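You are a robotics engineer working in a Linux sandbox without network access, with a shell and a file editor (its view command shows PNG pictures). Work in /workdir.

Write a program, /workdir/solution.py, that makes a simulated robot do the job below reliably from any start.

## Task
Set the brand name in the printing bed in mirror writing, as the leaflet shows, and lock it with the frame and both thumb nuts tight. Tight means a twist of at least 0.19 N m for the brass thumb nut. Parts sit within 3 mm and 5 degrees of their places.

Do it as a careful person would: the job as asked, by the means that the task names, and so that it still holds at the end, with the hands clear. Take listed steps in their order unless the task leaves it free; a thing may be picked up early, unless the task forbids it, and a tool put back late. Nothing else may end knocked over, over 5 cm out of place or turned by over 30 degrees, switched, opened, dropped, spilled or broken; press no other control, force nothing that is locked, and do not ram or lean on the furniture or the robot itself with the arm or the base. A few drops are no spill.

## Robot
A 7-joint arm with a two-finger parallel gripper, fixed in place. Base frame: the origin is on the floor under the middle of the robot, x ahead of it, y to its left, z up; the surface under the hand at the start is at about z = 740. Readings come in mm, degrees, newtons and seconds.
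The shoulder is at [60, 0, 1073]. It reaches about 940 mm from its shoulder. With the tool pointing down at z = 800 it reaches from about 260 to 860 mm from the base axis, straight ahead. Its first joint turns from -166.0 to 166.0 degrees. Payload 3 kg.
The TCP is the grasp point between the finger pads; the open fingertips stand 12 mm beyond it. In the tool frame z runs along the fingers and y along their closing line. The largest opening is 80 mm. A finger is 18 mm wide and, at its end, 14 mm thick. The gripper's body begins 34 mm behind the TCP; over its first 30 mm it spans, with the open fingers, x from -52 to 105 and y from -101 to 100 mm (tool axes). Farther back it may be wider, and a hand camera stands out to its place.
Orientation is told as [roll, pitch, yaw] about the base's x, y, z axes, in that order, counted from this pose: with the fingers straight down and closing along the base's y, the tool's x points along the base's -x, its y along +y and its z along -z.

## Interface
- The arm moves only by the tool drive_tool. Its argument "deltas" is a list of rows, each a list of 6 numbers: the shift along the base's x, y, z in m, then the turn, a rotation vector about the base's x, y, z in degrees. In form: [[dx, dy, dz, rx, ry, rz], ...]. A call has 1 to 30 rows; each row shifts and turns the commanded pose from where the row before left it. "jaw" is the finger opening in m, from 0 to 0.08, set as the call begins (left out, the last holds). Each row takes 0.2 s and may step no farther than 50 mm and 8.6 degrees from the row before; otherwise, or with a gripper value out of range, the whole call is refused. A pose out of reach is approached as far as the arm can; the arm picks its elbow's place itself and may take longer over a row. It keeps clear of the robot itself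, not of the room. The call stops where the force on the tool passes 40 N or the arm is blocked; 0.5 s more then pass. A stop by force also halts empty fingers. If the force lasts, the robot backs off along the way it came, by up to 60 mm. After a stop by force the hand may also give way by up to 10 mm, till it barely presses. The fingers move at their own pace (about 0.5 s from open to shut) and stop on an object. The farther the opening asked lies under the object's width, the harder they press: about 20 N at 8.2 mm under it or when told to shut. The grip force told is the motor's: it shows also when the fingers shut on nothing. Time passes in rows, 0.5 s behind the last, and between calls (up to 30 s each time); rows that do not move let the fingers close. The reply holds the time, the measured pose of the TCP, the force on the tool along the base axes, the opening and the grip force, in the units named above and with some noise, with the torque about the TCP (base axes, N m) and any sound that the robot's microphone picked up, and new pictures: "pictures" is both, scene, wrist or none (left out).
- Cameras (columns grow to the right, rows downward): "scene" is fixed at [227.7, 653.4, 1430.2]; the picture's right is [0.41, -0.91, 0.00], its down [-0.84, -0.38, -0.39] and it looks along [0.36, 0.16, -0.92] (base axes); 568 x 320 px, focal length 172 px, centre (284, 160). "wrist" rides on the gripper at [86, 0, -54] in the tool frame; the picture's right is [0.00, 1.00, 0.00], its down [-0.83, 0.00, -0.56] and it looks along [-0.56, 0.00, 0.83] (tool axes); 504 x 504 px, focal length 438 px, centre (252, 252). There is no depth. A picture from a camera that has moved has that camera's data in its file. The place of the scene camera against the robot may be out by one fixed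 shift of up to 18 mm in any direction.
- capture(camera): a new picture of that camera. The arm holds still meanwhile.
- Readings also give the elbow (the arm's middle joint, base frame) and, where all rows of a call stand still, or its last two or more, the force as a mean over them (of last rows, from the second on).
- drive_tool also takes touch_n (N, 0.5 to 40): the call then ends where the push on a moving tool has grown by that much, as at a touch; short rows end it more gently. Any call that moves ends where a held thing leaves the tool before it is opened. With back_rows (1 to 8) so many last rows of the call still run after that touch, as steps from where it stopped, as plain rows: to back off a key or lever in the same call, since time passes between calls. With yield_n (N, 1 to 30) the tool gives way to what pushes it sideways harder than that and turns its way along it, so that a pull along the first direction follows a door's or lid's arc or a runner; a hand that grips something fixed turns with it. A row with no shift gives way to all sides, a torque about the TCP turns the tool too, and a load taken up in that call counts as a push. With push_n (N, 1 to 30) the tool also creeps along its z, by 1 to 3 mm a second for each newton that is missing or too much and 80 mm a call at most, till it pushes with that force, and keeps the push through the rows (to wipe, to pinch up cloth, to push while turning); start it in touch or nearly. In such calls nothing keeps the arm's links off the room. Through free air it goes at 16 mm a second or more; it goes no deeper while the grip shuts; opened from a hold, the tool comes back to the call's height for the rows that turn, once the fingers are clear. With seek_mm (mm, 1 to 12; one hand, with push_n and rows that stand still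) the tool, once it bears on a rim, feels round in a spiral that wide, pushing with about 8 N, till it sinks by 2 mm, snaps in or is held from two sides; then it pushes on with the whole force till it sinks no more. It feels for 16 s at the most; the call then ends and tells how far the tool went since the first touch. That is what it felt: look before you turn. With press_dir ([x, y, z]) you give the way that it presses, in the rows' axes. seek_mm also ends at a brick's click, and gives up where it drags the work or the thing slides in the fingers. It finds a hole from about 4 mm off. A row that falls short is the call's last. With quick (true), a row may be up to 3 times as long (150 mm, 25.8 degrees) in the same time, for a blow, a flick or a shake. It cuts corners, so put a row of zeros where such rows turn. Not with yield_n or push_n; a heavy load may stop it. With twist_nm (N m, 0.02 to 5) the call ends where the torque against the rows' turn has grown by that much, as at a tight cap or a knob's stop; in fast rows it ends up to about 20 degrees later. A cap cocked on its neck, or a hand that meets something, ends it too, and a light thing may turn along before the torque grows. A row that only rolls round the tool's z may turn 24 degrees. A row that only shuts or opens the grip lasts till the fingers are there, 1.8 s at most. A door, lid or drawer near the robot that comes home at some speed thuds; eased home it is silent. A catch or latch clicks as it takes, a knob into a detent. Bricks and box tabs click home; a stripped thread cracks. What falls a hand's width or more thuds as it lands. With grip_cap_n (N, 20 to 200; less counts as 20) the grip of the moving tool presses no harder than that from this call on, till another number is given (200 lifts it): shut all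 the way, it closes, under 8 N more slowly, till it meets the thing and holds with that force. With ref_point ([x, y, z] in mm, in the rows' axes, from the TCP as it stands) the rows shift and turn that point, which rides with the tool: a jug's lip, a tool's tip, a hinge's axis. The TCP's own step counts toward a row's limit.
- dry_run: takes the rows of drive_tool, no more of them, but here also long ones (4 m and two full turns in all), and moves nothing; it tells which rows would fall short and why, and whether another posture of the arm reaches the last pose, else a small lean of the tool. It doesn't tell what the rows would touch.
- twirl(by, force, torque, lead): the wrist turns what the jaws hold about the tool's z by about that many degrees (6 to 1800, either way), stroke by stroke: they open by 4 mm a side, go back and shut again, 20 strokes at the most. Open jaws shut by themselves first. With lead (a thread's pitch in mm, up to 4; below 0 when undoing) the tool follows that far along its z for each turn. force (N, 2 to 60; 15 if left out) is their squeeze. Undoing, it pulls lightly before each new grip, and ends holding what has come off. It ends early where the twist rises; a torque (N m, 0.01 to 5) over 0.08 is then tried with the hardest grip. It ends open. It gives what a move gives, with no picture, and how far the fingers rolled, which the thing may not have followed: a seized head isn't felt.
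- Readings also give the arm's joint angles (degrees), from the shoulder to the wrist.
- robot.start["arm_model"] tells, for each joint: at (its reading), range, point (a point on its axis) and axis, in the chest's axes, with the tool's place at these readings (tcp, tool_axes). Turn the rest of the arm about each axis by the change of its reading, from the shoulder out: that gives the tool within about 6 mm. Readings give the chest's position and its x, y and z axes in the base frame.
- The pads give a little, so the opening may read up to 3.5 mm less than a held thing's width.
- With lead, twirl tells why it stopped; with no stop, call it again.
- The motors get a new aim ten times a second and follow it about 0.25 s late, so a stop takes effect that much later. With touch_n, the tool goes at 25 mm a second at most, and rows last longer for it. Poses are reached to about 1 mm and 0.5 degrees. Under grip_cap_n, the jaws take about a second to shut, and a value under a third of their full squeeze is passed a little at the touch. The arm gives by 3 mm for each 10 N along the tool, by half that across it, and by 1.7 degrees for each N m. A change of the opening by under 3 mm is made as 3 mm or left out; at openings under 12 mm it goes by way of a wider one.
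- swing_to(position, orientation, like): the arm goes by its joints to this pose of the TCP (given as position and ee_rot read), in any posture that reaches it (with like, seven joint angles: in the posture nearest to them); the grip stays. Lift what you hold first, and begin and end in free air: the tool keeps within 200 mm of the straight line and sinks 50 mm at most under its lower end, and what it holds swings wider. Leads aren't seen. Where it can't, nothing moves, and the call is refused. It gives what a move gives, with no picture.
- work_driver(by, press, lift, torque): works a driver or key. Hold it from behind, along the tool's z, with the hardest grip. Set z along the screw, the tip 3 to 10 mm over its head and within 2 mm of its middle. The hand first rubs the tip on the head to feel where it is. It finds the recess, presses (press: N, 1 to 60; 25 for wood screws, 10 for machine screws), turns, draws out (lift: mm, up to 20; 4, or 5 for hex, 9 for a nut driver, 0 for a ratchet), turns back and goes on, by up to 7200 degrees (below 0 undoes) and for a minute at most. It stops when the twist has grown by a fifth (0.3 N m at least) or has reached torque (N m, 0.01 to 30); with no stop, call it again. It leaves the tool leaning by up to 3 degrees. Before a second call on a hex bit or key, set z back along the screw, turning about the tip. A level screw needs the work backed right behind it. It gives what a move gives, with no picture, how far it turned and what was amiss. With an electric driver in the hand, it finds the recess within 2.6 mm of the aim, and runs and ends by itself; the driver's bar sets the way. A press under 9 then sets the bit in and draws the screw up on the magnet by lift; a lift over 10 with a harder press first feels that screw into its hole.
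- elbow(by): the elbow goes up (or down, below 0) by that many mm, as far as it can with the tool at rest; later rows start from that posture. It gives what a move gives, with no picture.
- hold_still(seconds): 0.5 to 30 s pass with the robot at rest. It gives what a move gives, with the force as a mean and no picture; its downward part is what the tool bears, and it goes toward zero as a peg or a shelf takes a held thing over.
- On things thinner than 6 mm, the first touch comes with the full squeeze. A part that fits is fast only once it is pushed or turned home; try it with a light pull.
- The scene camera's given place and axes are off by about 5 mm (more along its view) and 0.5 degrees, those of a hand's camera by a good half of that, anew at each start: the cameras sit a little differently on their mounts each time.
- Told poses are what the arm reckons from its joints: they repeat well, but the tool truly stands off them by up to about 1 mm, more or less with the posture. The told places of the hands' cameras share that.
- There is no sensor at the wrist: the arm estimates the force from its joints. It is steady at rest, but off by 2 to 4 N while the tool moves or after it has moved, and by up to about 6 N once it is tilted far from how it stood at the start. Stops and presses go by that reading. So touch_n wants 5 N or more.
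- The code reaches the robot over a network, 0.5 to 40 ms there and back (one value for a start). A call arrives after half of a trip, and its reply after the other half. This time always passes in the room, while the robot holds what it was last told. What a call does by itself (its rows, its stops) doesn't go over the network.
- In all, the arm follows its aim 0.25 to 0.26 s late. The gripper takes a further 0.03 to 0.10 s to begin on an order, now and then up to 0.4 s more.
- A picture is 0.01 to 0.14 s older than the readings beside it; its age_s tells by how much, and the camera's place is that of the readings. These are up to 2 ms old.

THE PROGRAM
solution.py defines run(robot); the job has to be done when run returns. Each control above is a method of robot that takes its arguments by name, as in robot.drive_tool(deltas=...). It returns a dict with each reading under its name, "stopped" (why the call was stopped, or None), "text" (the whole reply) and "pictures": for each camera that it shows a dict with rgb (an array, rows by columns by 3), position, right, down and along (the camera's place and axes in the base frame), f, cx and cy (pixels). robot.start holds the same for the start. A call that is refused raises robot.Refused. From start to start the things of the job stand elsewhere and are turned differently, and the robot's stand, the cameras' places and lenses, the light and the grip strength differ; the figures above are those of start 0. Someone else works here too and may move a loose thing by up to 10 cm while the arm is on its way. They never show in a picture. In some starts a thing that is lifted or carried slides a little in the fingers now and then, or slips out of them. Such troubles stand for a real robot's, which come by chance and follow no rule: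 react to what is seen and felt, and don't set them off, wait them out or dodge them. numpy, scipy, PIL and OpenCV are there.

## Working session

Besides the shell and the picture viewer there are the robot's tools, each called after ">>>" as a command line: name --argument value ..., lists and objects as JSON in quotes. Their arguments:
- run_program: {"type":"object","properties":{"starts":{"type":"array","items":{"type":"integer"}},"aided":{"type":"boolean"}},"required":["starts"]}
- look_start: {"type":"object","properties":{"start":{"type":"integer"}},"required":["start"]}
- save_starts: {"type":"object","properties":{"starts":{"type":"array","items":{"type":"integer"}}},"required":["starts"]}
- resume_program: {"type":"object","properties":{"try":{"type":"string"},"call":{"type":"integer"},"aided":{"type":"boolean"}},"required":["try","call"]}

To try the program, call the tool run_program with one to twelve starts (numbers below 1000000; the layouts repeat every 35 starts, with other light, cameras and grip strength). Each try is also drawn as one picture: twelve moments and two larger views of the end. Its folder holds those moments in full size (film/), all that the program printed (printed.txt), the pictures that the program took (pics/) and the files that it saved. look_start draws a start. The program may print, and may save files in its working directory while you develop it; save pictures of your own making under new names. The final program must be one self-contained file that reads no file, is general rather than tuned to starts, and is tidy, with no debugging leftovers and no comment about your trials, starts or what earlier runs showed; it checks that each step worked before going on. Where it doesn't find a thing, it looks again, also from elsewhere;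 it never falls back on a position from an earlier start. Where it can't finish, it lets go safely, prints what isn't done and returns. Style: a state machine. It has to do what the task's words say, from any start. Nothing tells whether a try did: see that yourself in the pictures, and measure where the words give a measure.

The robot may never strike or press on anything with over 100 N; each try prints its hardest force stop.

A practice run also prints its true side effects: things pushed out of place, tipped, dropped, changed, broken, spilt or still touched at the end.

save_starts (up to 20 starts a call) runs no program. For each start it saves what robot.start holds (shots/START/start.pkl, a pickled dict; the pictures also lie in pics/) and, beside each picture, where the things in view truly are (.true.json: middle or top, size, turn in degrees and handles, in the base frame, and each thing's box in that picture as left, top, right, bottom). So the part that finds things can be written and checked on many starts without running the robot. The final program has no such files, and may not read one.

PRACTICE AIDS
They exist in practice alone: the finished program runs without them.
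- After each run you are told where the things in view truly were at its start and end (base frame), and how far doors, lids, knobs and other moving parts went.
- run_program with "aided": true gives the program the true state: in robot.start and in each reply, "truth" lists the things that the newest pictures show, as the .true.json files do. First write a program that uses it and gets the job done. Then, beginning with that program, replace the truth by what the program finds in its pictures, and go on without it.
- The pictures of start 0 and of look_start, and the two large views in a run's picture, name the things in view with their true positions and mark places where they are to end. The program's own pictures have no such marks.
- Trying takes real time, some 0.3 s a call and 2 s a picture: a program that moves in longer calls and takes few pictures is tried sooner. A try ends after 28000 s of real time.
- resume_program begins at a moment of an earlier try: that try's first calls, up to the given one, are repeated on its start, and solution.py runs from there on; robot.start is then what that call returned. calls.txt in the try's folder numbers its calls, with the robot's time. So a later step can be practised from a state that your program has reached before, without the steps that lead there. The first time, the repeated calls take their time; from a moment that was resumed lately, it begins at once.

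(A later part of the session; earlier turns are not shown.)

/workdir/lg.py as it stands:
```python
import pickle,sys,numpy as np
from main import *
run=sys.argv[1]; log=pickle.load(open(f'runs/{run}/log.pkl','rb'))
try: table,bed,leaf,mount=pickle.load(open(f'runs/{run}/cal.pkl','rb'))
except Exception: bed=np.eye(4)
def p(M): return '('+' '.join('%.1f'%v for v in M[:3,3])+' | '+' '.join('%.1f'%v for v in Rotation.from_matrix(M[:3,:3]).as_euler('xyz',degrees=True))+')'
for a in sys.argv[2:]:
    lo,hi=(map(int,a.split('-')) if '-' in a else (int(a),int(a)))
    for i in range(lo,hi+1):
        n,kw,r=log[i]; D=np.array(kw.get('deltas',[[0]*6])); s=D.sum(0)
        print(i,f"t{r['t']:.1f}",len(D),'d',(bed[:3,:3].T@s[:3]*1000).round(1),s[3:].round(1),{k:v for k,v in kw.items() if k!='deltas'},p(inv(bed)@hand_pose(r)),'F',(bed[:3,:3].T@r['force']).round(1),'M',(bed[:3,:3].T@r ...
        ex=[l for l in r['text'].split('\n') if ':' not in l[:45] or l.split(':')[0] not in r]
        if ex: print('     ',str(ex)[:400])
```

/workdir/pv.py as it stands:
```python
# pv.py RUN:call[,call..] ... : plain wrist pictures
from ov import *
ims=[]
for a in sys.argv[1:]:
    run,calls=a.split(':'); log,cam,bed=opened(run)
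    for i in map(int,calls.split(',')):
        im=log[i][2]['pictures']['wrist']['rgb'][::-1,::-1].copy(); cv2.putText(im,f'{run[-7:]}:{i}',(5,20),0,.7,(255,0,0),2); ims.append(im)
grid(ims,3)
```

>>> run_program --starts '[8,9,19,27,30,33,1,2,3,7,25,26]' --aided true

```text
start 8: the program ran to its end; ended at 960 s after 568 calls; force stops 0; side effects: none; picture: runs/023_start8/film.png
truly, at the start (base frame, mm): letter m block middle [297.0, 488.0, 756.0], turned -151.0 degrees; letter a block middle [210.0, 502.0, 756.0], turned 138.0 degrees; letter r block middle [366.0, 430.0, 756.0], turned 67.0 degrees; letter l block middle [595.0, 411.0, 756.0], turned -108.0 degrees; letter i block middle [353.0, 350.0, 756.0], turned -140.0 degrees; letter c block middle [348.0, 829.0, 756.0], turned 21.0 degrees; letter o block middle [509.0, 340.0, 756.0], turned -38.0 degrees; letter t block middle [217.0, 730.0, 756.0], turned 119.0 degrees; locking frame middle [485.0, 583.0, 756.0], turned -42.0 degrees; brass thumb nut middle [147.0, 667.0, 747.0], turned -168.0 degrees; brass thumb nut middle [648.0, 450.0, 747.0], turned -47.0 degrees; printing bed middle [394.0, 536.0, 759.0], turned -45.0 degrees
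truly, at the end (base frame, mm): letter m block middle [448.0, 482.0, 768.0], turned -45.0 degrees; letter a block middle [428.0, 502.0, 768.0], turned -45.0 degrees; letter r block middle [411.0, 519.0, 768.0], turned -45.0 degrees; letter l block middle [396.0, 535.0, 768.0], turned -45.0 degrees; letter i block middle [384.0, 546.0, 768.0], turned -45.0 degrees; letter c block middle [372.0, 558.0, 768.0], turned -45.0 degrees; letter o block middle [355.0, 575.0, 768.0], turned 135.0 degrees; letter t block middle [339.0, 592.0, 768.0], turned -46.0 degrees; locking frame middle [394.0, 535.0, 764.0], turned 135.0 degrees; brass thumb nut middle [303.0, 628.0, 774.0], turned 34.0 degrees; brass thumb nut middle [486.0, 444.0, 774.0], turned -15.0 degrees; printing bed middle [394.0, 536.0, 759.0], turned -45.0 degrees; frame rest middle [485.0, 582.0, 747.0], turned -42.0 degrees; leaflet middle [641.0, 734.0, 873.0], turned -45.0 degrees
real 1515 cpu 22 calls 569

start 9: the program ran to its end; ended at 945 s after 530 calls; force stops 0; side effects: none; picture: runs/023_start9/film.png
truly, at the start (base frame, mm): letter m block middle [32.0, 801.0, 756.0], turned -59.0 degrees; letter a block middle [95.0, 506.0, 756.0], turned -59.0 degrees; letter r block middle [567.0, 613.0, 756.0], turned 72.0 degrees; letter l block middle [402.0, 412.0, 756.0], turned -178.0 degrees; letter i block middle [301.0, 438.0, 756.0], turned 102.0 degrees; letter c block middle [-9.0, 656.0, 756.0], turned 107.0 degrees; letter o block middle [496.0, 452.0, 756.0], turned 104.0 degrees; letter t block middle [112.0, 698.0, 756.0], turned 84.0 degrees; locking frame middle [433.0, 693.0, 751.0], turned -175.0 degrees; brass thumb nut middle [531.0, 526.0,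 747.0], turned 57.0 degrees; printing bed middle [300.0, 558.0, 759.0], turned 0.0 degrees; frame rest middle [300.0, 673.0, 747.0], turned 0.0 degrees
truly, at the end (base frame, mm): letter m block middle [376.0, 559.0, 768.0], turned 0.0 degrees; letter a block middle [348.0, 559.0, 768.0], turned 0.0 degrees; letter r block middle [323.0, 558.0, 768.0], turned 0.0 degrees; letter l block middle [302.0, 558.0, 768.0], turned 0.0 degrees; letter i block middle [285.0, 558.0, 768.0], turned 180.0 degrees; letter c block middle [268.0, 559.0, 768.0], turned 0.0 degrees; letter o block middle [244.0, 558.0, 768.0], turned 180.0 degrees; letter t block middle [221.0, 558.0, 768.0], turned 0.0 degrees; locking frame middle [301.0, 559.0, 764.0], turned 0.0 degrees; brass thumb nut middle [430.0, 558.0, 774.0], turned 113.0 degrees; brass thumb nut middle [170.0, 558.0, 774.0], turned 134.0 degrees; printing bed middle [300.0, 558.0, 759.0], turned 0.0 degrees; frame rest middle [304.0, 672.0, 747.0], turned 0.0 degrees; leaflet middle [385.0, 886.0, 873.0], turned 12.0 degrees
truly, parts that move: light switch rocker turns from -7 (shut) to 7 (open) degrees: 7 at the start, 7 to 7 on the way, 7 at the end
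real 1380 cpu 22 calls 531

start 19: the program ran to its end; ended at 978 s after 537 calls; force stops 0; side effects: none; picture: runs/023_start19/film.png
truly, at the start (base frame, mm): letter m block middle [539.0, 582.0, 756.0], turned -133.0 degrees; letter a block middle [567.0, 422.0, 756.0], turned 164.0 degrees; letter r block middle [834.0, 43.0, 756.0], turned 89.0 degrees; letter l block middle [495.0, 163.0, 756.0], turned -92.0 degrees; letter i block middle [551.0, 29.0, 756.0], turned -75.0 degrees; letter c block middle [536.0, 216.0, 756.0], turned 67.0 degrees; letter o block middle [803.0, -75.0, 756.0], turned 20.0 degrees; letter t block middle [517.0, 327.0, 756.0], turned -45.0 degrees; locking frame middle [825.0, 227.0, 751.0], turned 94.0 degrees; brass thumb nut middle [646.0, 481.0, 747.0], turned -38.0 degrees; brass thumb nut middle [578.0, 270.0, 747.0], turned 68.0 degrees
truly, at the end (base frame, mm): letter m block middle [658.0, 125.0, 768.0], turned -90.0 degrees; letter a block middle [657.0, 153.0, 768.0], turned -90.0 degrees; letter r block middle [657.0, 177.0, 768.0], turned -90.0 degrees; letter l block middle [657.0, 199.0, 768.0], turned -90.0 degrees; letter i block middle [657.0, 215.0, 768.0], turned 90.0 degrees; letter c block middle [657.0, 233.0, 768.0], turned -90.0 degrees; letter o block middle [657.0, 256.0, 768.0], turned 90.0 degrees; letter t block middle [657.0, 279.0, 768.0], turned -91.0 degrees; locking frame middle [657.0, 200.0, 764.0], turned -90.0 degrees; brass thumb nut middle [657.0, 330.0, 774.0], turned -35.0 degrees; brass thumb nut middle [657.0, 70.0, 774.0], turned 93.0 degrees; printing bed middle [657.0, 200.0, 759.0], turned -90.0 degrees; frame rest middle [773.0, 199.0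, 747.0], turned -90.0 degrees; leaflet middle [985.0, 200.0, 873.0], turned -90.0 degrees
real 1511 cpu 26 calls 538

start 27: the program ran to its end; ended at 1149 s after 622 calls; force stops 0; side effects: none; picture: runs/023_start27/film.png
truly, at the start (base frame, mm): letter m block middle [621.0, 183.0, 756.0], turned -12.0 degrees; letter a block middle [609.0, 284.0, 756.0], turned -7.0 degrees; letter r block middle [563.0, 216.0, 756.0], turned 2.0 degrees; letter l block middle [592.0, 34.0, 756.0], turned -175.0 degrees; letter i block middle [552.0, 136.0, 756.0], turned -96.0 degrees; letter c block middle [550.0, 361.0, 756.0], turned -26.0 degrees; letter o block middle [706.0, -10.0, 756.0], turned -66.0 degrees; letter t block middle [718.0, 541.0, 756.0], turned -133.0 degrees; locking frame middle [841.0, 346.0, 755.0], turned 100.0 degrees; brass thumb nut middle [676.0, 444.0, 747.0], turned -28.0 degrees; brass thumb nut middle [741.0, -65.0, 747.0], turned -31.0 degrees
truly, at the end (base frame, mm): letter m block middle [708.0, 124.0, 768.0], turned -90.0 degrees; letter a block middle [708.0, 152.0, 768.0], turned -90.0 degrees; letter r block middle [707.0, 176.0, 768.0], turned -90.0 degrees; letter l block middle [708.0, 198.0, 768.0], turned -90.0 degrees; letter i block middle [708.0, 214.0, 768.0], turned -90.0 degrees; letter c block middle [708.0, 232.0, 768.0], turned -90.0 degrees; letter o block middle [708.0, 255.0, 768.0], turned 90.0 degrees; letter t block middle [708.0, 279.0, 768.0], turned -90.0 degrees; locking frame middle [708.0, 199.0, 764.0], turned 90.0 degrees; brass thumb nut middle [707.0, 70.0, 774.0], turned -66.0 degrees; brass thumb nut middle [708.0, 330.0, 774.0], turned 14.0 degrees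; printing bed middle [708.0, 200.0, 759.0], turned -90.0 degrees; frame rest middle [822.0, 207.0, 747.0], turned -93.0 degrees; leaflet middle [1029.0, 141.0, 873.0], turned -95.0 degrees
truly, parts that move: light switch rocker turns from -7 (shut) to 7 (open) degrees: 7 at the start, 7 to 7 on the way, 7 at the end
real 1584 cpu 30 calls 623

start 30: the program ran to its end; ended at 870 s after 512 calls; force stops 0; side effects: none; picture: runs/023_start30/film.png
truly, at the start (base frame, mm): letter m block middle [96.0, 709.0, 756.0], turned -159.0 degrees; letter a block middle [402.0, 719.0, 756.0], turned -129.0 degrees; letter r block middle [575.0, 547.0, 756.0], turned 124.0 degrees; letter l block middle [425.0, 352.0, 756.0], turned 149.0 degrees; letter i block middle [414.0, 259.0, 756.0], turned 107.0 degrees; letter c block middle [79.0, 603.0, 756.0], turned 64.0 degrees; letter o block middle [302.0, 335.0, 756.0], turned -54.0 degrees; letter t block middle [137.0, 757.0, 756.0], turned -37.0 degrees; locking frame middle [500.0, 482.0, 751.0], turned -46.0 degrees; brass thumb nut middle [293.0, 399.0, 747.0], turned -113.0 degrees; brass thumb nut middle [230.0, 412.0, 747.0], turned 38.0 degrees; printing bed middle [324.0, 536.0, 759.0], turned -45.0 degrees; frame rest middle [405.0, 618.0, 747.0], turned -45.0 degrees
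truly, at the end (base frame, mm): letter m block middle [377.0, 482.0, 768.0], turned -45.0 degrees; letter a block middle [358.0, 502.0, 768.0], turned -45.0 degrees; letter r block middle [341.0, 519.0, 768.0], turned -45.0 degrees; letter l block middle [326.0, 535.0, 768.0], turned -45.0 degrees; letter i block middle [314.0, 546.0, 768.0], turned 135.0 degrees; letter c block middle [301.0, 559.0, 768.0], turned -45.0 degrees; letter o block middle [285.0, 576.0, 768.0], turned -46.0 degrees; letter t block middle [269.0, 592.0, 768.0], turned -46.0 degrees; locking frame middle [325.0, 536.0, 764.0], turned -46.0 degrees; brass thumb nut middle [233.0, 629.0, 774.0], turned -79.0 degrees; brass thumb nut middle [415.0, 443.0, 774.0], turned 54.0 degrees; printing bed middle [324.0, 536.0, 759.0], turned -46.0 degrees; frame rest middle [406.0, 617.0, 747.0], turned -45.0 degrees; leaflet middle [500.0, 824.0, 873.0], turned -49.0 degrees
real 1322 cpu 18 calls 513

start 33: the program ran to its end; ended at 958 s after 536 calls; force stops 0; side effects: none; picture: runs/023_start33/film.png
truly, at the start (base frame, mm): letter m block middle [197.0, 686.0, 756.0], turned -135.0 degrees; letter a block middle [76.0, 626.0, 756.0], turned -141.0 degrees; letter r block middle [210.0, 426.0, 756.0], turned 102.0 degrees; letter l block middle [445.0, 202.0, 756.0], turned -129.0 degrees; letter i block middle [570.0, 474.0, 756.0], turned -90.0 degrees; letter c block middle [200.0, 818.0, 756.0], turned -160.0 degrees; letter o block middle [480.0, 297.0, 756.0], turned 88.0 degrees; letter t block middle [281.0, 462.0, 756.0], turned 19.0 degrees; locking frame middle [411.0, 678.0, 751.0], turned 135.0 degrees; brass thumb nut middle [135.0, 500.0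, 747.0], turned -141.0 degrees; brass thumb nut middle [500.0, 366.0, 747.0], turned -34.0 degrees; printing bed middle [359.0, 501.0, 759.0], turned -45.0 degrees; frame rest middle [440.0, 582.0, 747.0], turned -45.0 degrees
truly, at the end (base frame, mm): letter m block middle [412.0, 446.0, 768.0], turned -45.0 degrees; letter a block middle [392.0, 466.0, 768.0], turned -45.0 degrees; letter r block middle [375.0, 484.0, 768.0], turned -45.0 degrees; letter l block middle [360.0, 499.0, 768.0], turned -45.0 degrees; letter i block middle [348.0, 511.0, 768.0], turned -45.0 degrees; letter c block middle [336.0, 523.0, 768.0], turned -45.0 degrees; letter o block middle [319.0, 540.0, 768.0], turned 135.0 degrees; letter t block middle [303.0, 556.0, 768.0], turned -46.0 degrees; locking frame middle [358.0, 500.0, 764.0], turned 134.0 degrees; brass thumb nut middle [450.0, 408.0, 774.0], turned 41.0 degrees; brass thumb nut middle [267.0, 593.0, 774.0], turned -62.0 degrees; printing bed middle [359.0, 500.0, 759.0], turned -45.0 degrees; frame rest middle [440.0, 582.0, 747.0], turned -45.0 degrees; leaflet middle [523.0, 787.0, 873.0], turned -44.0 degrees
real 1506 cpu 24 calls 537

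start 1: the program ran to its end; ended at 77 s after 84 calls; force stops 0; side effects: none; picture: runs/023_start1/film.png
truly, at the start (base frame, mm): letter m block middle [161.0, 644.0, 756.0], turned -80.0 degrees; letter a block middle [256.0, 496.0, 756.0], turned -93.0 degrees; letter r block middle [418.0, 405.0, 756.0], turned -107.0 degrees; letter l block middle [459.0, 317.0, 756.0], turned -95.0 degrees; letter i block middle [336.0, 480.0, 756.0], turned -4.0 degrees; letter c block middle [193.0, 537.0, 756.0], turned -26.0 degrees; letter o block middle [301.0, 424.0, 756.0], turned -67.0 degrees; letter t block middle [155.0, 828.0, 756.0], turned 111.0 degrees; locking frame middle [441.0, 622.0, 756.0], turned -45.0 degrees; brass thumb nut middle [243.0, 577.0, 747.0], turned -14.0 degrees; brass thumb nut middle [662.0, 581.0, 747.0], turned -102.0 degrees
truly, at the end (base frame, mm): letter m block middle [161.0, 644.0, 756.0], turned -80.0 degrees; letter a block middle [256.0, 496.0, 756.0], turned -93.0 degrees; letter r block middle [418.0, 405.0, 756.0], turned -107.0 degrees; letter l block middle [459.0, 317.0, 756.0], turned -95.0 degrees; letter i block middle [336.0, 480.0, 756.0], turned -4.0 degrees; letter c block middle [193.0, 537.0, 756.0], turned -26.0 degrees; letter o block middle [301.0, 424.0, 756.0], turned -67.0 degrees; letter t block middle [155.0, 828.0, 756.0], turned 111.0 degrees; locking frame middle [441.0, 622.0, 756.0], turned -45.0 degrees; brass thumb nut middle [243.0, 577.0, 747.0], turned -14.0 degrees; brass thumb nut middle [662.0, 581.0, 747.0], turned -102.0 degrees
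Not done: M, A, R, L, I, C, O, T, frame, first nut, second nut. Last trouble: the arm was stopped on its way.
real 87 cpu 1 calls 85

start 2: the program ran to its end; ended at 105 s after 100 calls; force stops 0; side effects: none; picture: runs/023_start2/film.png
truly, at the start (base frame, mm): letter m block middle [173.0, 717.0, 756.0], turned 141.0 degrees; letter a block middle [114.0, 571.0, 756.0], turned -37.0 degrees; letter r block middle [429.0, 277.0, 756.0], turned 43.0 degrees; letter l block middle [396.0, 347.0, 756.0], turned 167.0 degrees; letter i block middle [589.0, 411.0, 756.0], turned -175.0 degrees; letter c block middle [291.0, 369.0, 756.0], turned 98.0 degrees; letter o block middle [237.0, 491.0, 756.0], turned 82.0 degrees; letter t block middle [305.0, 768.0, 756.0], turned -74.0 degrees; locking frame middle [451.0, 616.0, 756.0], turned -34.0 degrees; brass thumb nut middle [245.0, 742.0, 747.0], turned 50.0 degrees; brass thumb nut middle [611.0, 495.0, 747.0], turned -90.0 degrees; printing bed middle [359.0, 501.0, 759.0], turned -45.0 degrees; pour cone middle [-16.0, 748.0, 758.0], turned -135.0 degrees
truly, at the end (base frame, mm): letter m block middle [173.0, 717.0, 756.0], turned 141.0 degrees; letter a block middle [114.0, 571.0, 756.0], turned -37.0 degrees; letter r block middle [429.0, 277.0, 756.0], turned 43.0 degrees; letter l block middle [396.0, 347.0, 756.0], turned 167.0 degrees; letter i block middle [589.0, 411.0, 756.0], turned -175.0 degrees; letter c block middle [291.0, 369.0, 756.0], turned 98.0 degrees; letter o block middle [237.0, 491.0, 756.0], turned 82.0 degrees; letter t block middle [305.0, 768.0, 756.0], turned -74.0 degrees; locking frame middle [451.0, 616.0, 756.0], turned -34.0 degrees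; brass thumb nut middle [245.0, 742.0, 747.0], turned 50.0 degrees; brass thumb nut middle [611.0, 495.0, 747.0], turned -90.0 degrees
Not done: M, A, R, L, I, C, O, T, frame, first nut, second nut. Last trouble: the arm was stopped on its way.
real 129 cpu 1 calls 101

start 3: the program ran to its end; ended at 1064 s after 548 calls; force stops 1, the hardest at 40 N; side effects: none; picture: runs/023_start3/film.png
truly, at the start (base frame, mm): letter m block middle [178.0, 513.0, 756.0], turned -146.0 degrees; letter a block middle [100.0, 748.0, 756.0], turned 116.0 degrees; letter r block middle [465.0, 332.0, 756.0], turned -63.0 degrees; letter l block middle [312.0, 321.0, 756.0], turned 19.0 degrees; letter i block middle [482.0, 491.0, 756.0], turned -101.0 degrees; letter c block middle [295.0, 440.0, 756.0], turned 156.0 degrees; letter o block middle [361.0, 373.0, 756.0], turned -164.0 degrees; locking frame middle [339.0, 701.0, 754.0], turned 137.0 degrees; brass thumb nut middle [451.0, 454.0, 747.0], turned 143.0 degrees; printing bed middle [288.0, 571.0, 759.0], turned -45.0 degrees
truly, at the end (base frame, mm): letter m block middle [342.0, 517.0, 768.0], turned -45.0 degrees; letter a block middle [322.0, 537.0, 768.0], turned -45.0 degrees; letter r block middle [305.0, 554.0, 768.0], turned -45.0 degrees; letter l block middle [290.0, 570.0, 768.0], turned -45.0 degrees; letter i block middle [278.0, 582.0, 768.0], turned -45.0 degrees; letter c block middle [266.0, 594.0, 768.0], turned -45.0 degrees; letter o block middle [250.0, 610.0, 768.0], turned -45.0 degrees; letter t block middle [233.0, 627.0, 768.0], turned -45.0 degrees; locking frame middle [289.0, 570.0, 764.0], turned 135.0 degrees; brass thumb nut middle [197.0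, 663.0, 774.0], turned -119.0 degrees; brass thumb nut middle [380.0, 478.0, 774.0], turned -168.0 degrees; printing bed middle [288.0, 571.0, 759.0], turned -45.0 degrees; frame rest middle [370.0, 653.0, 747.0], turned -45.0 degrees; leaflet middle [514.0, 786.0, 873.0], turned -45.0 degrees
real 1491 cpu 29 calls 549

start 7: the program ran to its end; ended at 946 s after 529 calls; force stops 0; side effects: none; picture: runs/023_start7/film.png
truly, at the start (base frame, mm): letter m block middle [512.0, 293.0, 756.0], turned 80.0 degrees; letter a block middle [468.0, 360.0, 756.0], turned -47.0 degrees; letter r block middle [381.0, 12.0, 756.0], turned -138.0 degrees; letter l block middle [434.0, -106.0, 756.0], turned 18.0 degrees; letter i block middle [340.0, -93.0, 756.0], turned 147.0 degrees; letter c block middle [431.0, 437.0, 756.0], turned -138.0 degrees; letter o block middle [528.0, -96.0, 756.0], turned -27.0 degrees; letter t block middle [640.0, 218.0, 756.0], turned -170.0 degrees; locking frame middle [613.0, -71.0, 756.0], turned -93.0 degrees; brass thumb nut middle [596.0, 470.0, 747.0], turned 172.0 degrees; brass thumb nut middle [427.0, 164.0, 747.0], turned 39.0 degrees; printing bed middle [508.0, 100.0, 759.0], turned -90.0 degrees; frame rest middle [610.0, 53.0, 747.0], turned -92.0 degrees; leaflet middle [836.0, 50.0, 873.0], turned -97.0 degrees; corner post middle [518.0, 550.0, 775.0], turned -90.0 degrees; pour cone middle [418.0, 540.0, 758.0], turned 180.0 degrees
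truly, at the end (base frame, mm): letter m block middle [507.0, 23.0, 768.0], turned -90.0 degrees; letter a block middle [507.0, 51.0, 768.0], turned -90.0 degrees; letter r block middle [507.0, 76.0, 768.0], turned -90.0 degrees; letter l block middle [507.0, 97.0, 768.0], turned -90.0 degrees; letter i block middle [507.0, 114.0, 768.0], turned -90.0 degrees; letter c block middle [507.0, 131.0, 768.0], turned -90.0 degrees; letter o block middle [507.0, 155.0, 768.0], turned 90.0 degrees; letter t block middle [508.0, 178.0, 768.0], turned -91.0 degrees; locking frame middle [507.0, 100.0, 764.0], turned -90.0 degrees; brass thumb nut middle [507.0, -31.0, 774.0], turned 157.0 degrees; brass thumb nut middle [508.0, 229.0, 774.0], turned 85.0 degrees; printing bed middle [508.0, 99.0, 759.0], turned -90.0 degrees; frame rest middle [610.0, 53.0, 747.0], turned -92.0 degrees; leaflet middle [836.0, 50.0, 873.0], turned -97.0 degrees
truly, parts that move: light switch rocker turns from -7 (shut) to 7 (open) degrees: 7 at the start, 7 to 7 on the way, 7 at the end
real 1376 cpu 23 calls 530

start 25: the program ran to its end; ended at 973 s after 528 calls; force stops 0; side effects: none; picture: runs/023_start25/film.png
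truly, at the start (base frame, mm): letter m block middle [76.0, 621.0, 756.0], turned -94.0 degrees; letter a block middle [195.0, 697.0, 756.0], turned -128.0 degrees; letter r block middle [331.0, 147.0, 756.0], turned -17.0 degrees; letter l block middle [405.0, 212.0, 756.0], turned 17.0 degrees; letter i block middle [208.0, 248.0, 756.0], turned 74.0 degrees; letter c block middle [172.0, 316.0, 756.0], turned -134.0 degrees; letter o block middle [182.0, 416.0, 756.0], turned 73.0 degrees; letter t block middle [-27.0, 637.0, 756.0], turned 0.0 degrees; locking frame middle [500.0, 364.0, 752.0], turned 130.0 degrees; brass thumb nut middle [340.0, 251.0, 747.0], turned 46.0 degrees
truly, at the end (base frame, mm): letter m block middle [341.0, 375.0, 768.0], turned -45.0 degrees; letter a block middle [321.0, 395.0, 768.0], turned -46.0 degrees; letter r block middle [304.0, 413.0, 768.0], turned -46.0 degrees; letter l block middle [289.0, 428.0, 768.0], turned -46.0 degrees; letter i block middle [278.0, 440.0, 768.0], turned 134.0 degrees; letter c block middle [265.0, 452.0, 768.0], turned -46.0 degrees; letter o block middle [249.0, 469.0, 768.0], turned 134.0 degrees; letter t block middle [233.0, 485.0, 768.0], turned -46.0 degrees; locking frame middle [288.0, 428.0, 764.0], turned -46.0 degrees; brass thumb nut middle [197.0, 522.0, 774.0], turned -133.0 degrees; brass thumb nut middle [379.0, 336.0, 774.0], turned 72.0 degrees; printing bed middle [288.0, 429.0, 759.0], turned -46.0 degrees; frame rest middle [369.0, 511.0, 747.0], turned -45.0 degrees; leaflet middle [583.0, 597.0, 873.0], turned -59.0 degrees
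real 1512 cpu 24 calls 529

start 26: the program ran to its end; ended at 951 s after 527 calls; force stops 0; side effects: none; picture: runs/023_start26/film.png
truly, at the start (base frame, mm): letter m block middle [54.0, 689.0, 756.0], turned 176.0 degrees; letter a block middle [-73.0, 643.0, 756.0], turned 58.0 degrees; letter r block middle [463.0, 409.0, 756.0], turned 82.0 degrees; letter l block middle [376.0, 378.0, 756.0], turned -106.0 degrees; letter i block middle [528.0, 518.0, 756.0], turned 135.0 degrees; letter c block middle [233.0, 421.0, 756.0], turned -170.0 degrees; letter o block middle [158.0, 442.0, 756.0], turned 53.0 degrees; letter t block middle [98.0, 506.0, 756.0], turned 3.0 degrees; locking frame middle [215.0, 804.0, 752.0], turned 128.0 degrees; brass thumb nut middle [8.0, 751.0, 747.0], turned -5.0 degrees; brass thumb nut middle [356.0, 260.0, 747.0], turned -71.0 degrees
truly, at the end (base frame, mm): letter m block middle [307.0, 481.0, 768.0], turned -46.0 degrees; letter a block middle [287.0, 501.0, 768.0], turned -46.0 degrees; letter r block middle [270.0, 518.0, 768.0], turned -46.0 degrees; letter l block middle [255.0, 534.0, 768.0], turned -46.0 degrees; letter i block middle [243.0, 545.0, 768.0], turned 134.0 degrees; letter c block middle [230.0, 557.0, 768.0], turned -46.0 degrees; letter o block middle [214.0, 574.0, 768.0], turned 134.0 degrees; letter t block middle [198.0, 591.0, 768.0], turned -46.0 degrees; locking frame middle [254.0, 534.0, 764.0], turned -46.0 degrees; brass thumb nut middle [163.0, 627.0, 774.0], turned 10.0 degrees; brass thumb nut middle [344.0, 441.0, 774.0], turned -45.0 degrees; printing bed middle [254.0, 534.0, 759.0], turned -46.0 degrees; frame rest middle [351.0, 654.0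, 747.0], turned -46.0 degrees; leaflet middle [508.0, 746.0, 873.0], turned -45.0 degrees
truly, parts that move: light switch rocker turns from -7 (shut) to 7 (open) degrees: 7 at the start, 7 to 7 on the way, 7 at the end
real 1386 cpu 21 calls 528
```

```bash
cd /workdir; head -30 runs/023_start1/say.txt; head -30 runs/023_start2/say.txt; python3 lg.py 023_start1 0-8; python3 lg.py 023_start2 1-10
```

```text
[0] FIND_BED  t=0
[3]   !! Setback the arm was stopped on its way
[3] RECOVER  t=9
[6] FIND_BED  t=12
[8]   !! Setback the arm was stopped on its way
[8] RECOVER  t=13
[11] FIND_BED  t=16
[13]   !! Setback the arm was stopped on its way
[13] RECOVER  t=18
[16] FIND_BED  t=20
[18]   !! Setback the arm was stopped on its way
[18] RECOVER  t=22
[21] FIND_BED  t=24
[23]   !! Setback the arm was stopped on its way
[23] RECOVER  t=26
[26] FIND_BED  t=28
[28]   !! Setback the arm was stopped on its way
[28] RECOVER  t=30
[31] FIND_BED  t=32
[33]   !! Setback the arm was stopped on its way
[33] RECOVER  t=34
[36] FIND_BED  t=36
[38]   !! Setback the arm was stopped on its way
[38] RECOVER  t=38
[41] FIND_BED  t=41
[43]   !! Setback the arm was stopped on its way
[43] RECOVER  t=42
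[46] FIND_BED  t=45
[48]   !! Setback the arm was stopped on its way
[48] RECOVER  t=47
[0] FIND_BED  t=0
[3]   !! Setback the arm was stopped on its way
[3] RECOVER  t=9
[6] FIND_BED  t=11
[9]   !! Setback the arm was stopped on its way
[9] RECOVER  t=15
[12] FIND_BED  t=17
[15]   !! Setback the arm was stopped on its way
[15] RECOVER  t=21
[18] FIND_BED  t=23
[21]   !! Setback the arm was stopped on its way
[21] RECOVER  t=27
[24] FIND_BED  t=29
[27]   !! Setback the arm was stopped on its way
[27] RECOVER  t=33
[30] FIND_BED  t=35
[33]   !! Setback the arm was stopped on its way
[33] RECOVER  t=39
[36] FIND_BED  t=41
[39]   !! Setback the arm was stopped on its way
[39] RECOVER  t=45
[42] FIND_BED  t=47
[45]   !! Setback the arm was stopped on its way
[45] RECOVER  t=51
[48] FIND_BED  t=53
[51]   !! Setback the arm was stopped on its way
[51] RECOVER  t=57
[54] FIND_BED  t=59
[57]   !! Setback the arm was stopped on its way
[57] RECOVER  t=63Traceback (most recent call last):
  File "/workdir/lg.py", line 11, in <module>
    print(i,f"t{r['t']:.1f}",len(D),'d',(bed[:3,:3].T@s[:3]*1000).round(1),s[3:].round(1),{k:v for k,v in kw.items() if k!='deltas'},p(inv(bed)@hand_pose(r)),'F',(bed[:3,:3].T@r['force']).round(1),'M',(bed[:3,:3].T@r['moment']).round(2),'w',r['grip_width'],'STOP' if r['stopped'] else '',[round(x) for x in r['joint angles']] if len(sys.argv)<0 else '')
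                                         ~~~^^^^^^^
TypeError: 'NoneType' object is not subscriptable
Traceback (most recent call last):
  File "/workdir/lg.py", line 11, in <module>
    print(i,f"t{r['t']:.1f}",len(D),'d',(bed[:3,:3].T@s[:3]*1000).round(1),s[3:].round(1),{k:v for k,v in kw.items() if k!='deltas'},p(inv(bed)@hand_pose(r)),'F',(bed[:3,:3].T@r['force']).round(1),'M',(bed[:3,:3].T@r['moment']).round(2),'w',r['grip_width'],'STOP' if r['stopped'] else '',[round(x) for x in r['joint angles']] if len(sys.argv)<0 else '')
                                         ~~~^^^^^^^
TypeError: 'NoneType' object is not subscriptable
```

```bash
cd /workdir && for s in 8 9 19 27 30 33 3 7 25 26; do echo "== $s"; grep -E '!!|NO|jiggle|SEARCH|SHIFT|twist|silh|stop: [^t]|FIND_BED|SURVEY|thud|click' runs/023_start$s/say.txt | cut -c1-170; done
```

```text
== 8
[0] FIND_BED  t=0
[13] SURVEY  t=32
[115]   !! Setback the part 'C' isn't where it was
[118] SEARCH C t=275
[127] SHIFT C t=302
[177] SHIFT T t=416
[199] SEARCH frame t=476
[364]     twist -0.05 0.17 0.15 0.11 0.02 0.15 0.02 0.11 0.16 0.12 0.05 0.06 20.2
[408]     twist -0.01 0.15 0.07 0.09 0.04 0.06 -0.03 0.11 0.20 0.20 0.06 0.07 20.5
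[562]     twist 0.09 0.09 0.08 0.13 0.19 0.04 -0.04 0.08 0.01 0.05 0.18 0.19 20.3
== 9
[0] FIND_BED  t=0
[13] SURVEY  t=32
[30] SHIFT M t=81
[77]   !! Setback the hand met something over the part 'R'
[80] SEARCH R t=189
[192] SEARCH frame t=464
[201] SHIFT frame t=499
[372]     twist 0.22 0.15 0.08 -0.02 0.07 0.24 0.09 0.13 0.03 -0.04 0.07 0.27 23.3
[524]     twist 0.05 -0.04 0.21 0.21 0.11 0.06 0.06 -0.05 0.23 0.20 0.14 0.06 23.4
== 19
[0] FIND_BED  t=0
[14] SURVEY  t=34
[31] SHIFT M t=92
[54]     jiggle
[89] SHIFT R t=208
[154] SHIFT C t=359
[208] SEARCH frame t=491
[217] SHIFT frame t=522
[384]     twist 0.07 -0.09 0.23 0.09 0.07 0.08 -0.08 -0.09 0.22 0.16 0.10 0.13 22.5
[531]     twist 0.06 0.18 0.07 0.04 0.16 0.21 0.11 0.14 0.04 0.01 0.20 0.16 22.4
== 27
[0] FIND_BED  t=0
[14] SURVEY  t=33
[157] SHIFT T t=360
[182]     jiggle
[184]     jiggle
[186]     jiggle
[188]   !! Setback the part 'T' didn't go into its seat
[190] SHIFT T t=430
[216] SEARCH frame t=486
[222] SHIFT frame t=501
[236]     stop: stopped in row 9: the held thing left the tool; the commanded pose is now the measured one [684.8, 226.6, 827.1] [0.5, -1.1, -0.5] 0.0 
[236]   !! Setback the arm was stopped on its way
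[239] SEARCH frame t=542
[248] SHIFT frame t=574
[261]     stop: stopped in row 7: the held thing left the tool; the commanded pose is now the measured one [568.7, 223.5, 827.9] [0.5, 0.0, -2.5] 0.0 
[261]   !! Setback the part 'frame' wasn't lifted
[264] SEARCH frame t=611
[290]   !! Setback the part 'first nut' wasn't gripped
[293] SEARCH first nut t=693
[305] SHIFT first nut t=732
[462]     twist 0.07 0.23 0.30 0.20 0.13 0.09 -0.01 0.24 0.29 0.12 0.14 -0.06 28.1
[616]     twist 0.03 0.09 -0.02 0.11 0.22 0.24 0.12 0.01 -0.02 0.11 0.22 0.21 29.1
== 30
[0] FIND_BED  t=0
[13] SURVEY  t=32
[165] SEARCH frame t=384
[174] SHIFT frame t=416
[357]     twist 0.11 0.36 0.23 0.19 0.17 0.06 0.07 0.31 0.27 0.32 0.16 0.09 30.7
[506]     twist 0.10 0.08 0.12 0.03 0.19 0.31 0.28 0.22 0.02 0.01 0.20 0.28 31.2
== 33
[0] FIND_BED  t=0
[14] SURVEY  t=34
[67] SHIFT R t=159
[129] SHIFT C t=308
[187] SEARCH frame t=443
[196] SHIFT frame t=475
[367]     twist 0.10 -0.12 0.28 0.04 0.10 0.09 -0.06 0.03 0.21 0.25 0.13 0.01 23.2
[378] SHIFT second nut t=748
[530]     twist 0.10 0.18 0.05 0.06 0.00 0.14 0.28 0.17 0.18 0.01 0.05 0.15 23.6
== 3
[0] FIND_BED  t=0
[14] SURVEY  t=34
[46] SHIFT A t=116
[153] SHIFT T t=388
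[181] SEARCH frame t=452
[343]     twist 0.16 0.11 -0.01 0.07 0.30 0.18 0.22 0.14 0.06 0.10 0.31 0.24 30.9
[351]   !! Setback the part 'second nut' isn't where it was
[354] SEARCH second nut t=716
[360]   !! Setback the part 'second nut' isn't where it was
[363] SEARCH second nut t=746
[369]   !! Setback the part 'second nut' isn't where it was
[372] SEARCH second nut t=777
[378]   !! Setback the part 'second nut' isn't where it was
[381] SEARCH second nut t=808
[389]     stop: stopped in row 18: the force on the tool passed its limit at 40 N (the readings are from after the stop); the  [214.8, 836.0, 756.0] [0.1, -1.2, 2.3] 37.4
[391] SHIFT second nut t=842
[542]     twist 0.10 0.02 0.27 0.26 0.25 0.25 0.10 0.00 0.24 0.27 0.24 0.26 30.3
== 7
[0] FIND_BED  t=0
[13] SURVEY  t=31
[30]   !! Setback the part 'M' wasn't gripped
[33] SEARCH M t=88
[95] SHIFT L t=241
[183] SEARCH frame t=448
[215] SHIFT first nut t=530
[374]     twist 0.05 0.33 0.41 0.17 0.17 0.12 0.02 0.28 0.29 0.26 0.05 0.08 28.0
[523]     twist 0.10 0.02 -0.07 0.19 0.03 0.17 0.27 0.07 0.01 0.07 0.12 0.22 30.7
== 25
[0] FIND_BED  t=0
[16] SURVEY  t=44
[41]     jiggle
[158] SHIFT T t=374
[184] SEARCH frame t=436
[212]     jiggle
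[346]     twist 0.21 0.10 0.00 0.18 0.27 0.26 0.29 0.15 0.10 0.17 0.31 0.28 29.9
[354]     stop: stopped in row 1: the arm was blocked (arm near the robot's body); the commanded pose is now the measured one [48.3, 481.7, 824.0] [-1.0, -1.8, 0.6] 37.0 
[355]     stop: stopped in row 1: the arm was blocked (arm near the robot's body); the commanded pose is now the measured one [48.3, 481.6, 824.0] [-1.2, -1.2, 0.3] 37.0 
[355]   !! Setback the hand met something over the part 'second nut'
[358] SEARCH second nut t=705
[371]     stop: stopped in row 6: the held thing left the tool; the commanded pose is now the measured one [112.9, 499.1, 810.8] [-1.1, 0.0, -0.6] 0.0 
[371]   !! Setback the arm was stopped on its way
[374] SEARCH second nut t=751
[522]     twist 0.09 0.07 0.39 0.14 0.09 0.16 0.09 0.15 0.33 0.23 0.21 0.09 28.9
== 26
[0] FIND_BED  t=0
[14] SURVEY  t=34
[63] SHIFT R t=163
[112] SHIFT I t=276
[189] SEARCH frame t=448
[198] SHIFT frame t=478
[373]     twist 0.08 0.19 0.14 0.21 -0.05 0.21 0.31 0.17 0.12 0.15 0.08 0.12 26.7
[521]     twist 0.03 0.33 0.16 0.17 0.14 0.06 0.04 0.21 0.15 0.08 0.10 0.07 26.8
```

```bash
cd /workdir && sed -i 's/^except Exception: bed=np.eye(4)/except Exception: bed=None\nif bed is None: bed=np.eye(4)/; s/if len(sys.argv)<0 else/if "J" in __import__("os").environ else/' lg.py && J=1 python3 lg.py 023_start1 0-8; J=1 python3 lg.py 023_start2 0-9; python3 pv.py 023_start1:0 023_start2:0 2>&1 | tail -1
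```

```text
0 t0.0 1 d [0. 0. 0.] [0 0 0] {} (-58.6 468.4 1042.9 | 0.0 0.0 0.1) F [0. 0. 0.] M [0. 0. 0.] w 80.0  [51, -15, 52, 133, 14, 57, 94]
1 t0.9 2 d [ 0.   0.  47.1] [0. 0. 0.] {} (-58.5 468.3 1090.2 | 0.1 0.0 0.0) F [-0.7 -1.  -1. ] M [ 0.16 -0.08 -0.19] w 80.0  [51, -19, 49, 129, 15, 65, 92]
2 t5.2 19 d [  3.7 -18.1  19.5] [ -6.9   5.3 104.1] {'jaw': 0.08, 'pictures': 'wrist'} (-54.2 450.4 1109.3 | -0.1 10.0 104.3) F [-1.7  0.9 -2.1] M [-0.12 -0.23  0.07] w 80.0  [64, -12, 37, 122, 7, 78, -6]
3 t9.1 12 d [-2.378e+02 -1.473e+02  1.000e-01] [-0.   0.  34.9] {'jaw': 0.08, 'pictures': 'wrist'} (-174.6 375.8 1109.5 | 0.2 9.9 122.0) F [-1.1 -0.1 -0.5] M [ 0.07 -0.1   0.08] w 80.0  [164, -18, -38, 126, -10, 78, 9]
      ["out of reach, approached as far as the arm can: row 6 (row 6: the arm would meet the robot's body; short by 19.0 mm and 2.0 degrees)"]
4 t10.0 2 d [0. 0. 0.] [0. 0. 0.] {} (-174.4 376.1 1109.5 | 0.2 9.9 121.9) F [-1.4  0.  -0.7] M [ 0.07 -0.12  0.09] w 80.0  [164, -18, -38, 126, -10, 78, 9]
5 t10.8 1 d [0. 0. 0.] [0. 0. 0.] {'jaw': 0.08} (-174.4 376.1 1109.5 | 0.2 9.9 121.9) F [-1.3 -0.1 -0.5] M [ 0.08 -0.1   0.09] w 80.0  [164, -18, -38, 126, -10, 78, 9]
6 t11.5 1 d [0. 0. 0.] [ 0.  0. -0.] {'touch_n': 15.0} (-174.4 376.1 1109.5 | 0.2 9.9 121.9) F [-1.3 -0.1 -0.6] M [ 0.07 -0.1   0.09] w 80.0  [164, -18, -38, 126, -10, 78, 9]
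7 t12.2 1 d [0. 0. 0.] [-0.  0.  0.] {} (-174.5 376.0 1109.5 | 0.2 9.9 121.9) F [-1.4 -0.1 -0.6] M [ 0.07 -0.12  0.09] w 80.0  [164, -18, -38, 126, -10, 78, 9]
8 t13.3 6 d [-12.1  17.9   0.1] [ 0.  -0.2  0.1] {'jaw': 0.08, 'pictures': 'wrist'} (-175.8 378.6 1109.4 | 0.2 9.9 121.9) F [-0.9 -0.9 -0.8] M [ 0.08 -0.11  0.1 ] w 80.0  [164, -17, -38, 126, -9, 78, 8]
      ["out of reach, approached as far as the arm can: row 3 (row 3: the arm would meet the robot's body; short by 19.0 mm and 0.0 degrees)"]
0 t0.0 1 d [0. 0. 0.] [0 0 0] {} (74.8 398.5 1000.0 | 0.0 0.0 0.0) F [0. 0. 0.] M [0. 0. 0.] w 80.0  [71, -21, 17, 151, 8, 49, 82]
1 t1.1 3 d [ 0.  0. 90.] [0. 0. 0.] {} (74.4 398.6 1090.3 | 0.0 0.0 0.0) F [-1.1  1.7 -0.2] M [-0.19 -0.18 -0.27] w 80.0  [70, -28, 16, 143, 8, 64, 81]
2 t5.0 17 d [ 3.4 64.7 19.4] [-6.3  6.5 87.9] {'jaw': 0.08, 'pictures': 'wrist'} (78.3 463.0 1109.4 | -0.1 10.1 87.9) F [ 0.   1.8 -0.7] M [-0.03 -0.05 -0.04] w 80.0  [79, -10, 8, 122, 1, 78, -1]
3 t8.8 12 d [-2.692e+02 -7.330e+01  1.000e-01] [ 0.   0.1 35. ] {'jaw': 0.08, 'pictures': 'wrist'} (-181.6 391.9 1109.1 | -0.1 9.8 121.6) F [-0.5  0.6 -0.4] M [ 0.2   0.01 -0.07] w 80.0  [162, -14, -37, 123, -8, 78, 7]
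      ["out of reach, approached as far as the arm can: row 9 (row 9: the arm would meet the robot's body; short by 10.0 mm and 1.0 degrees)"]
4 t9.7 2 d [0. 0. 0.] [0. 0. 0.] {} (-181.4 392.0 1109.1 | 0.0 9.7 121.5) F [-0.2  0.8 -0.2] M [ 0.16  0.05 -0.08] w 80.0  [162, -14, -37, 123, -8, 78, 7]
5 t10.4 1 d [0. 0. 0.] [0. 0. 0.] {'jaw': 0.08} (-181.4 392.0 1109.1 | 0.0 9.7 121.5) F [-0.2  0.8 -0.3] M [ 0.17  0.05 -0.08] w 80.0  [162, -14, -37, 123, -8, 78, 7]
6 t11.2 1 d [0. 0. 0.] [-0. -0. -0.] {'touch_n': 15.0} (-181.4 392.0 1109.0 | 0.0 9.7 121.5) F [-0.2  0.8 -0.3] M [ 0.17  0.05 -0.08] w 80.0  [162, -14, -37, 123, -8, 78, 7]
7 t11.9 1 d [0. 0. 0.] [ 0. -0. -0.] {} (-181.4 392.0 1109.1 | 0.0 9.7 121.5) F [-0.2  0.8 -0.3] M [ 0.16  0.05 -0.09] w 80.0  [162, -14, -37, 123, -8, 78, 7]
8 t13.6 6 d [-0.9  3.4  0.5] [-0.3 -0.1  0.1] {'jaw': 0.08, 'pictures': 'wrist'} (-182.5 395.7 1109.2 | -0.1 10.4 121.5) F [-0.2  1.2 -0.7] M [ 0.03 -0.02 -0.04] w 80.0  [162, -12, -37, 122, -7, 78, 6]
9 t14.8 12 d [-1.829e+02 -2.106e+02  2.000e-01] [ 0.1  0.2 35. ] {'jaw': 0.08, 'pictures': 'wrist'} (-182.5 395.8 1109.2 | -0.1 10.4 121.5) F [-0.2  1.3 -0.8] M [ 0.02 -0.03 -0.05] w 80.0  [162, -12, -37, 122, -7, 78, 6]
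      ["out of reach, approached as far as the arm can: row 3 (row 3: the arm would meet the robot's body; short by 40.0 mm and 5.0 degrees)"]
```

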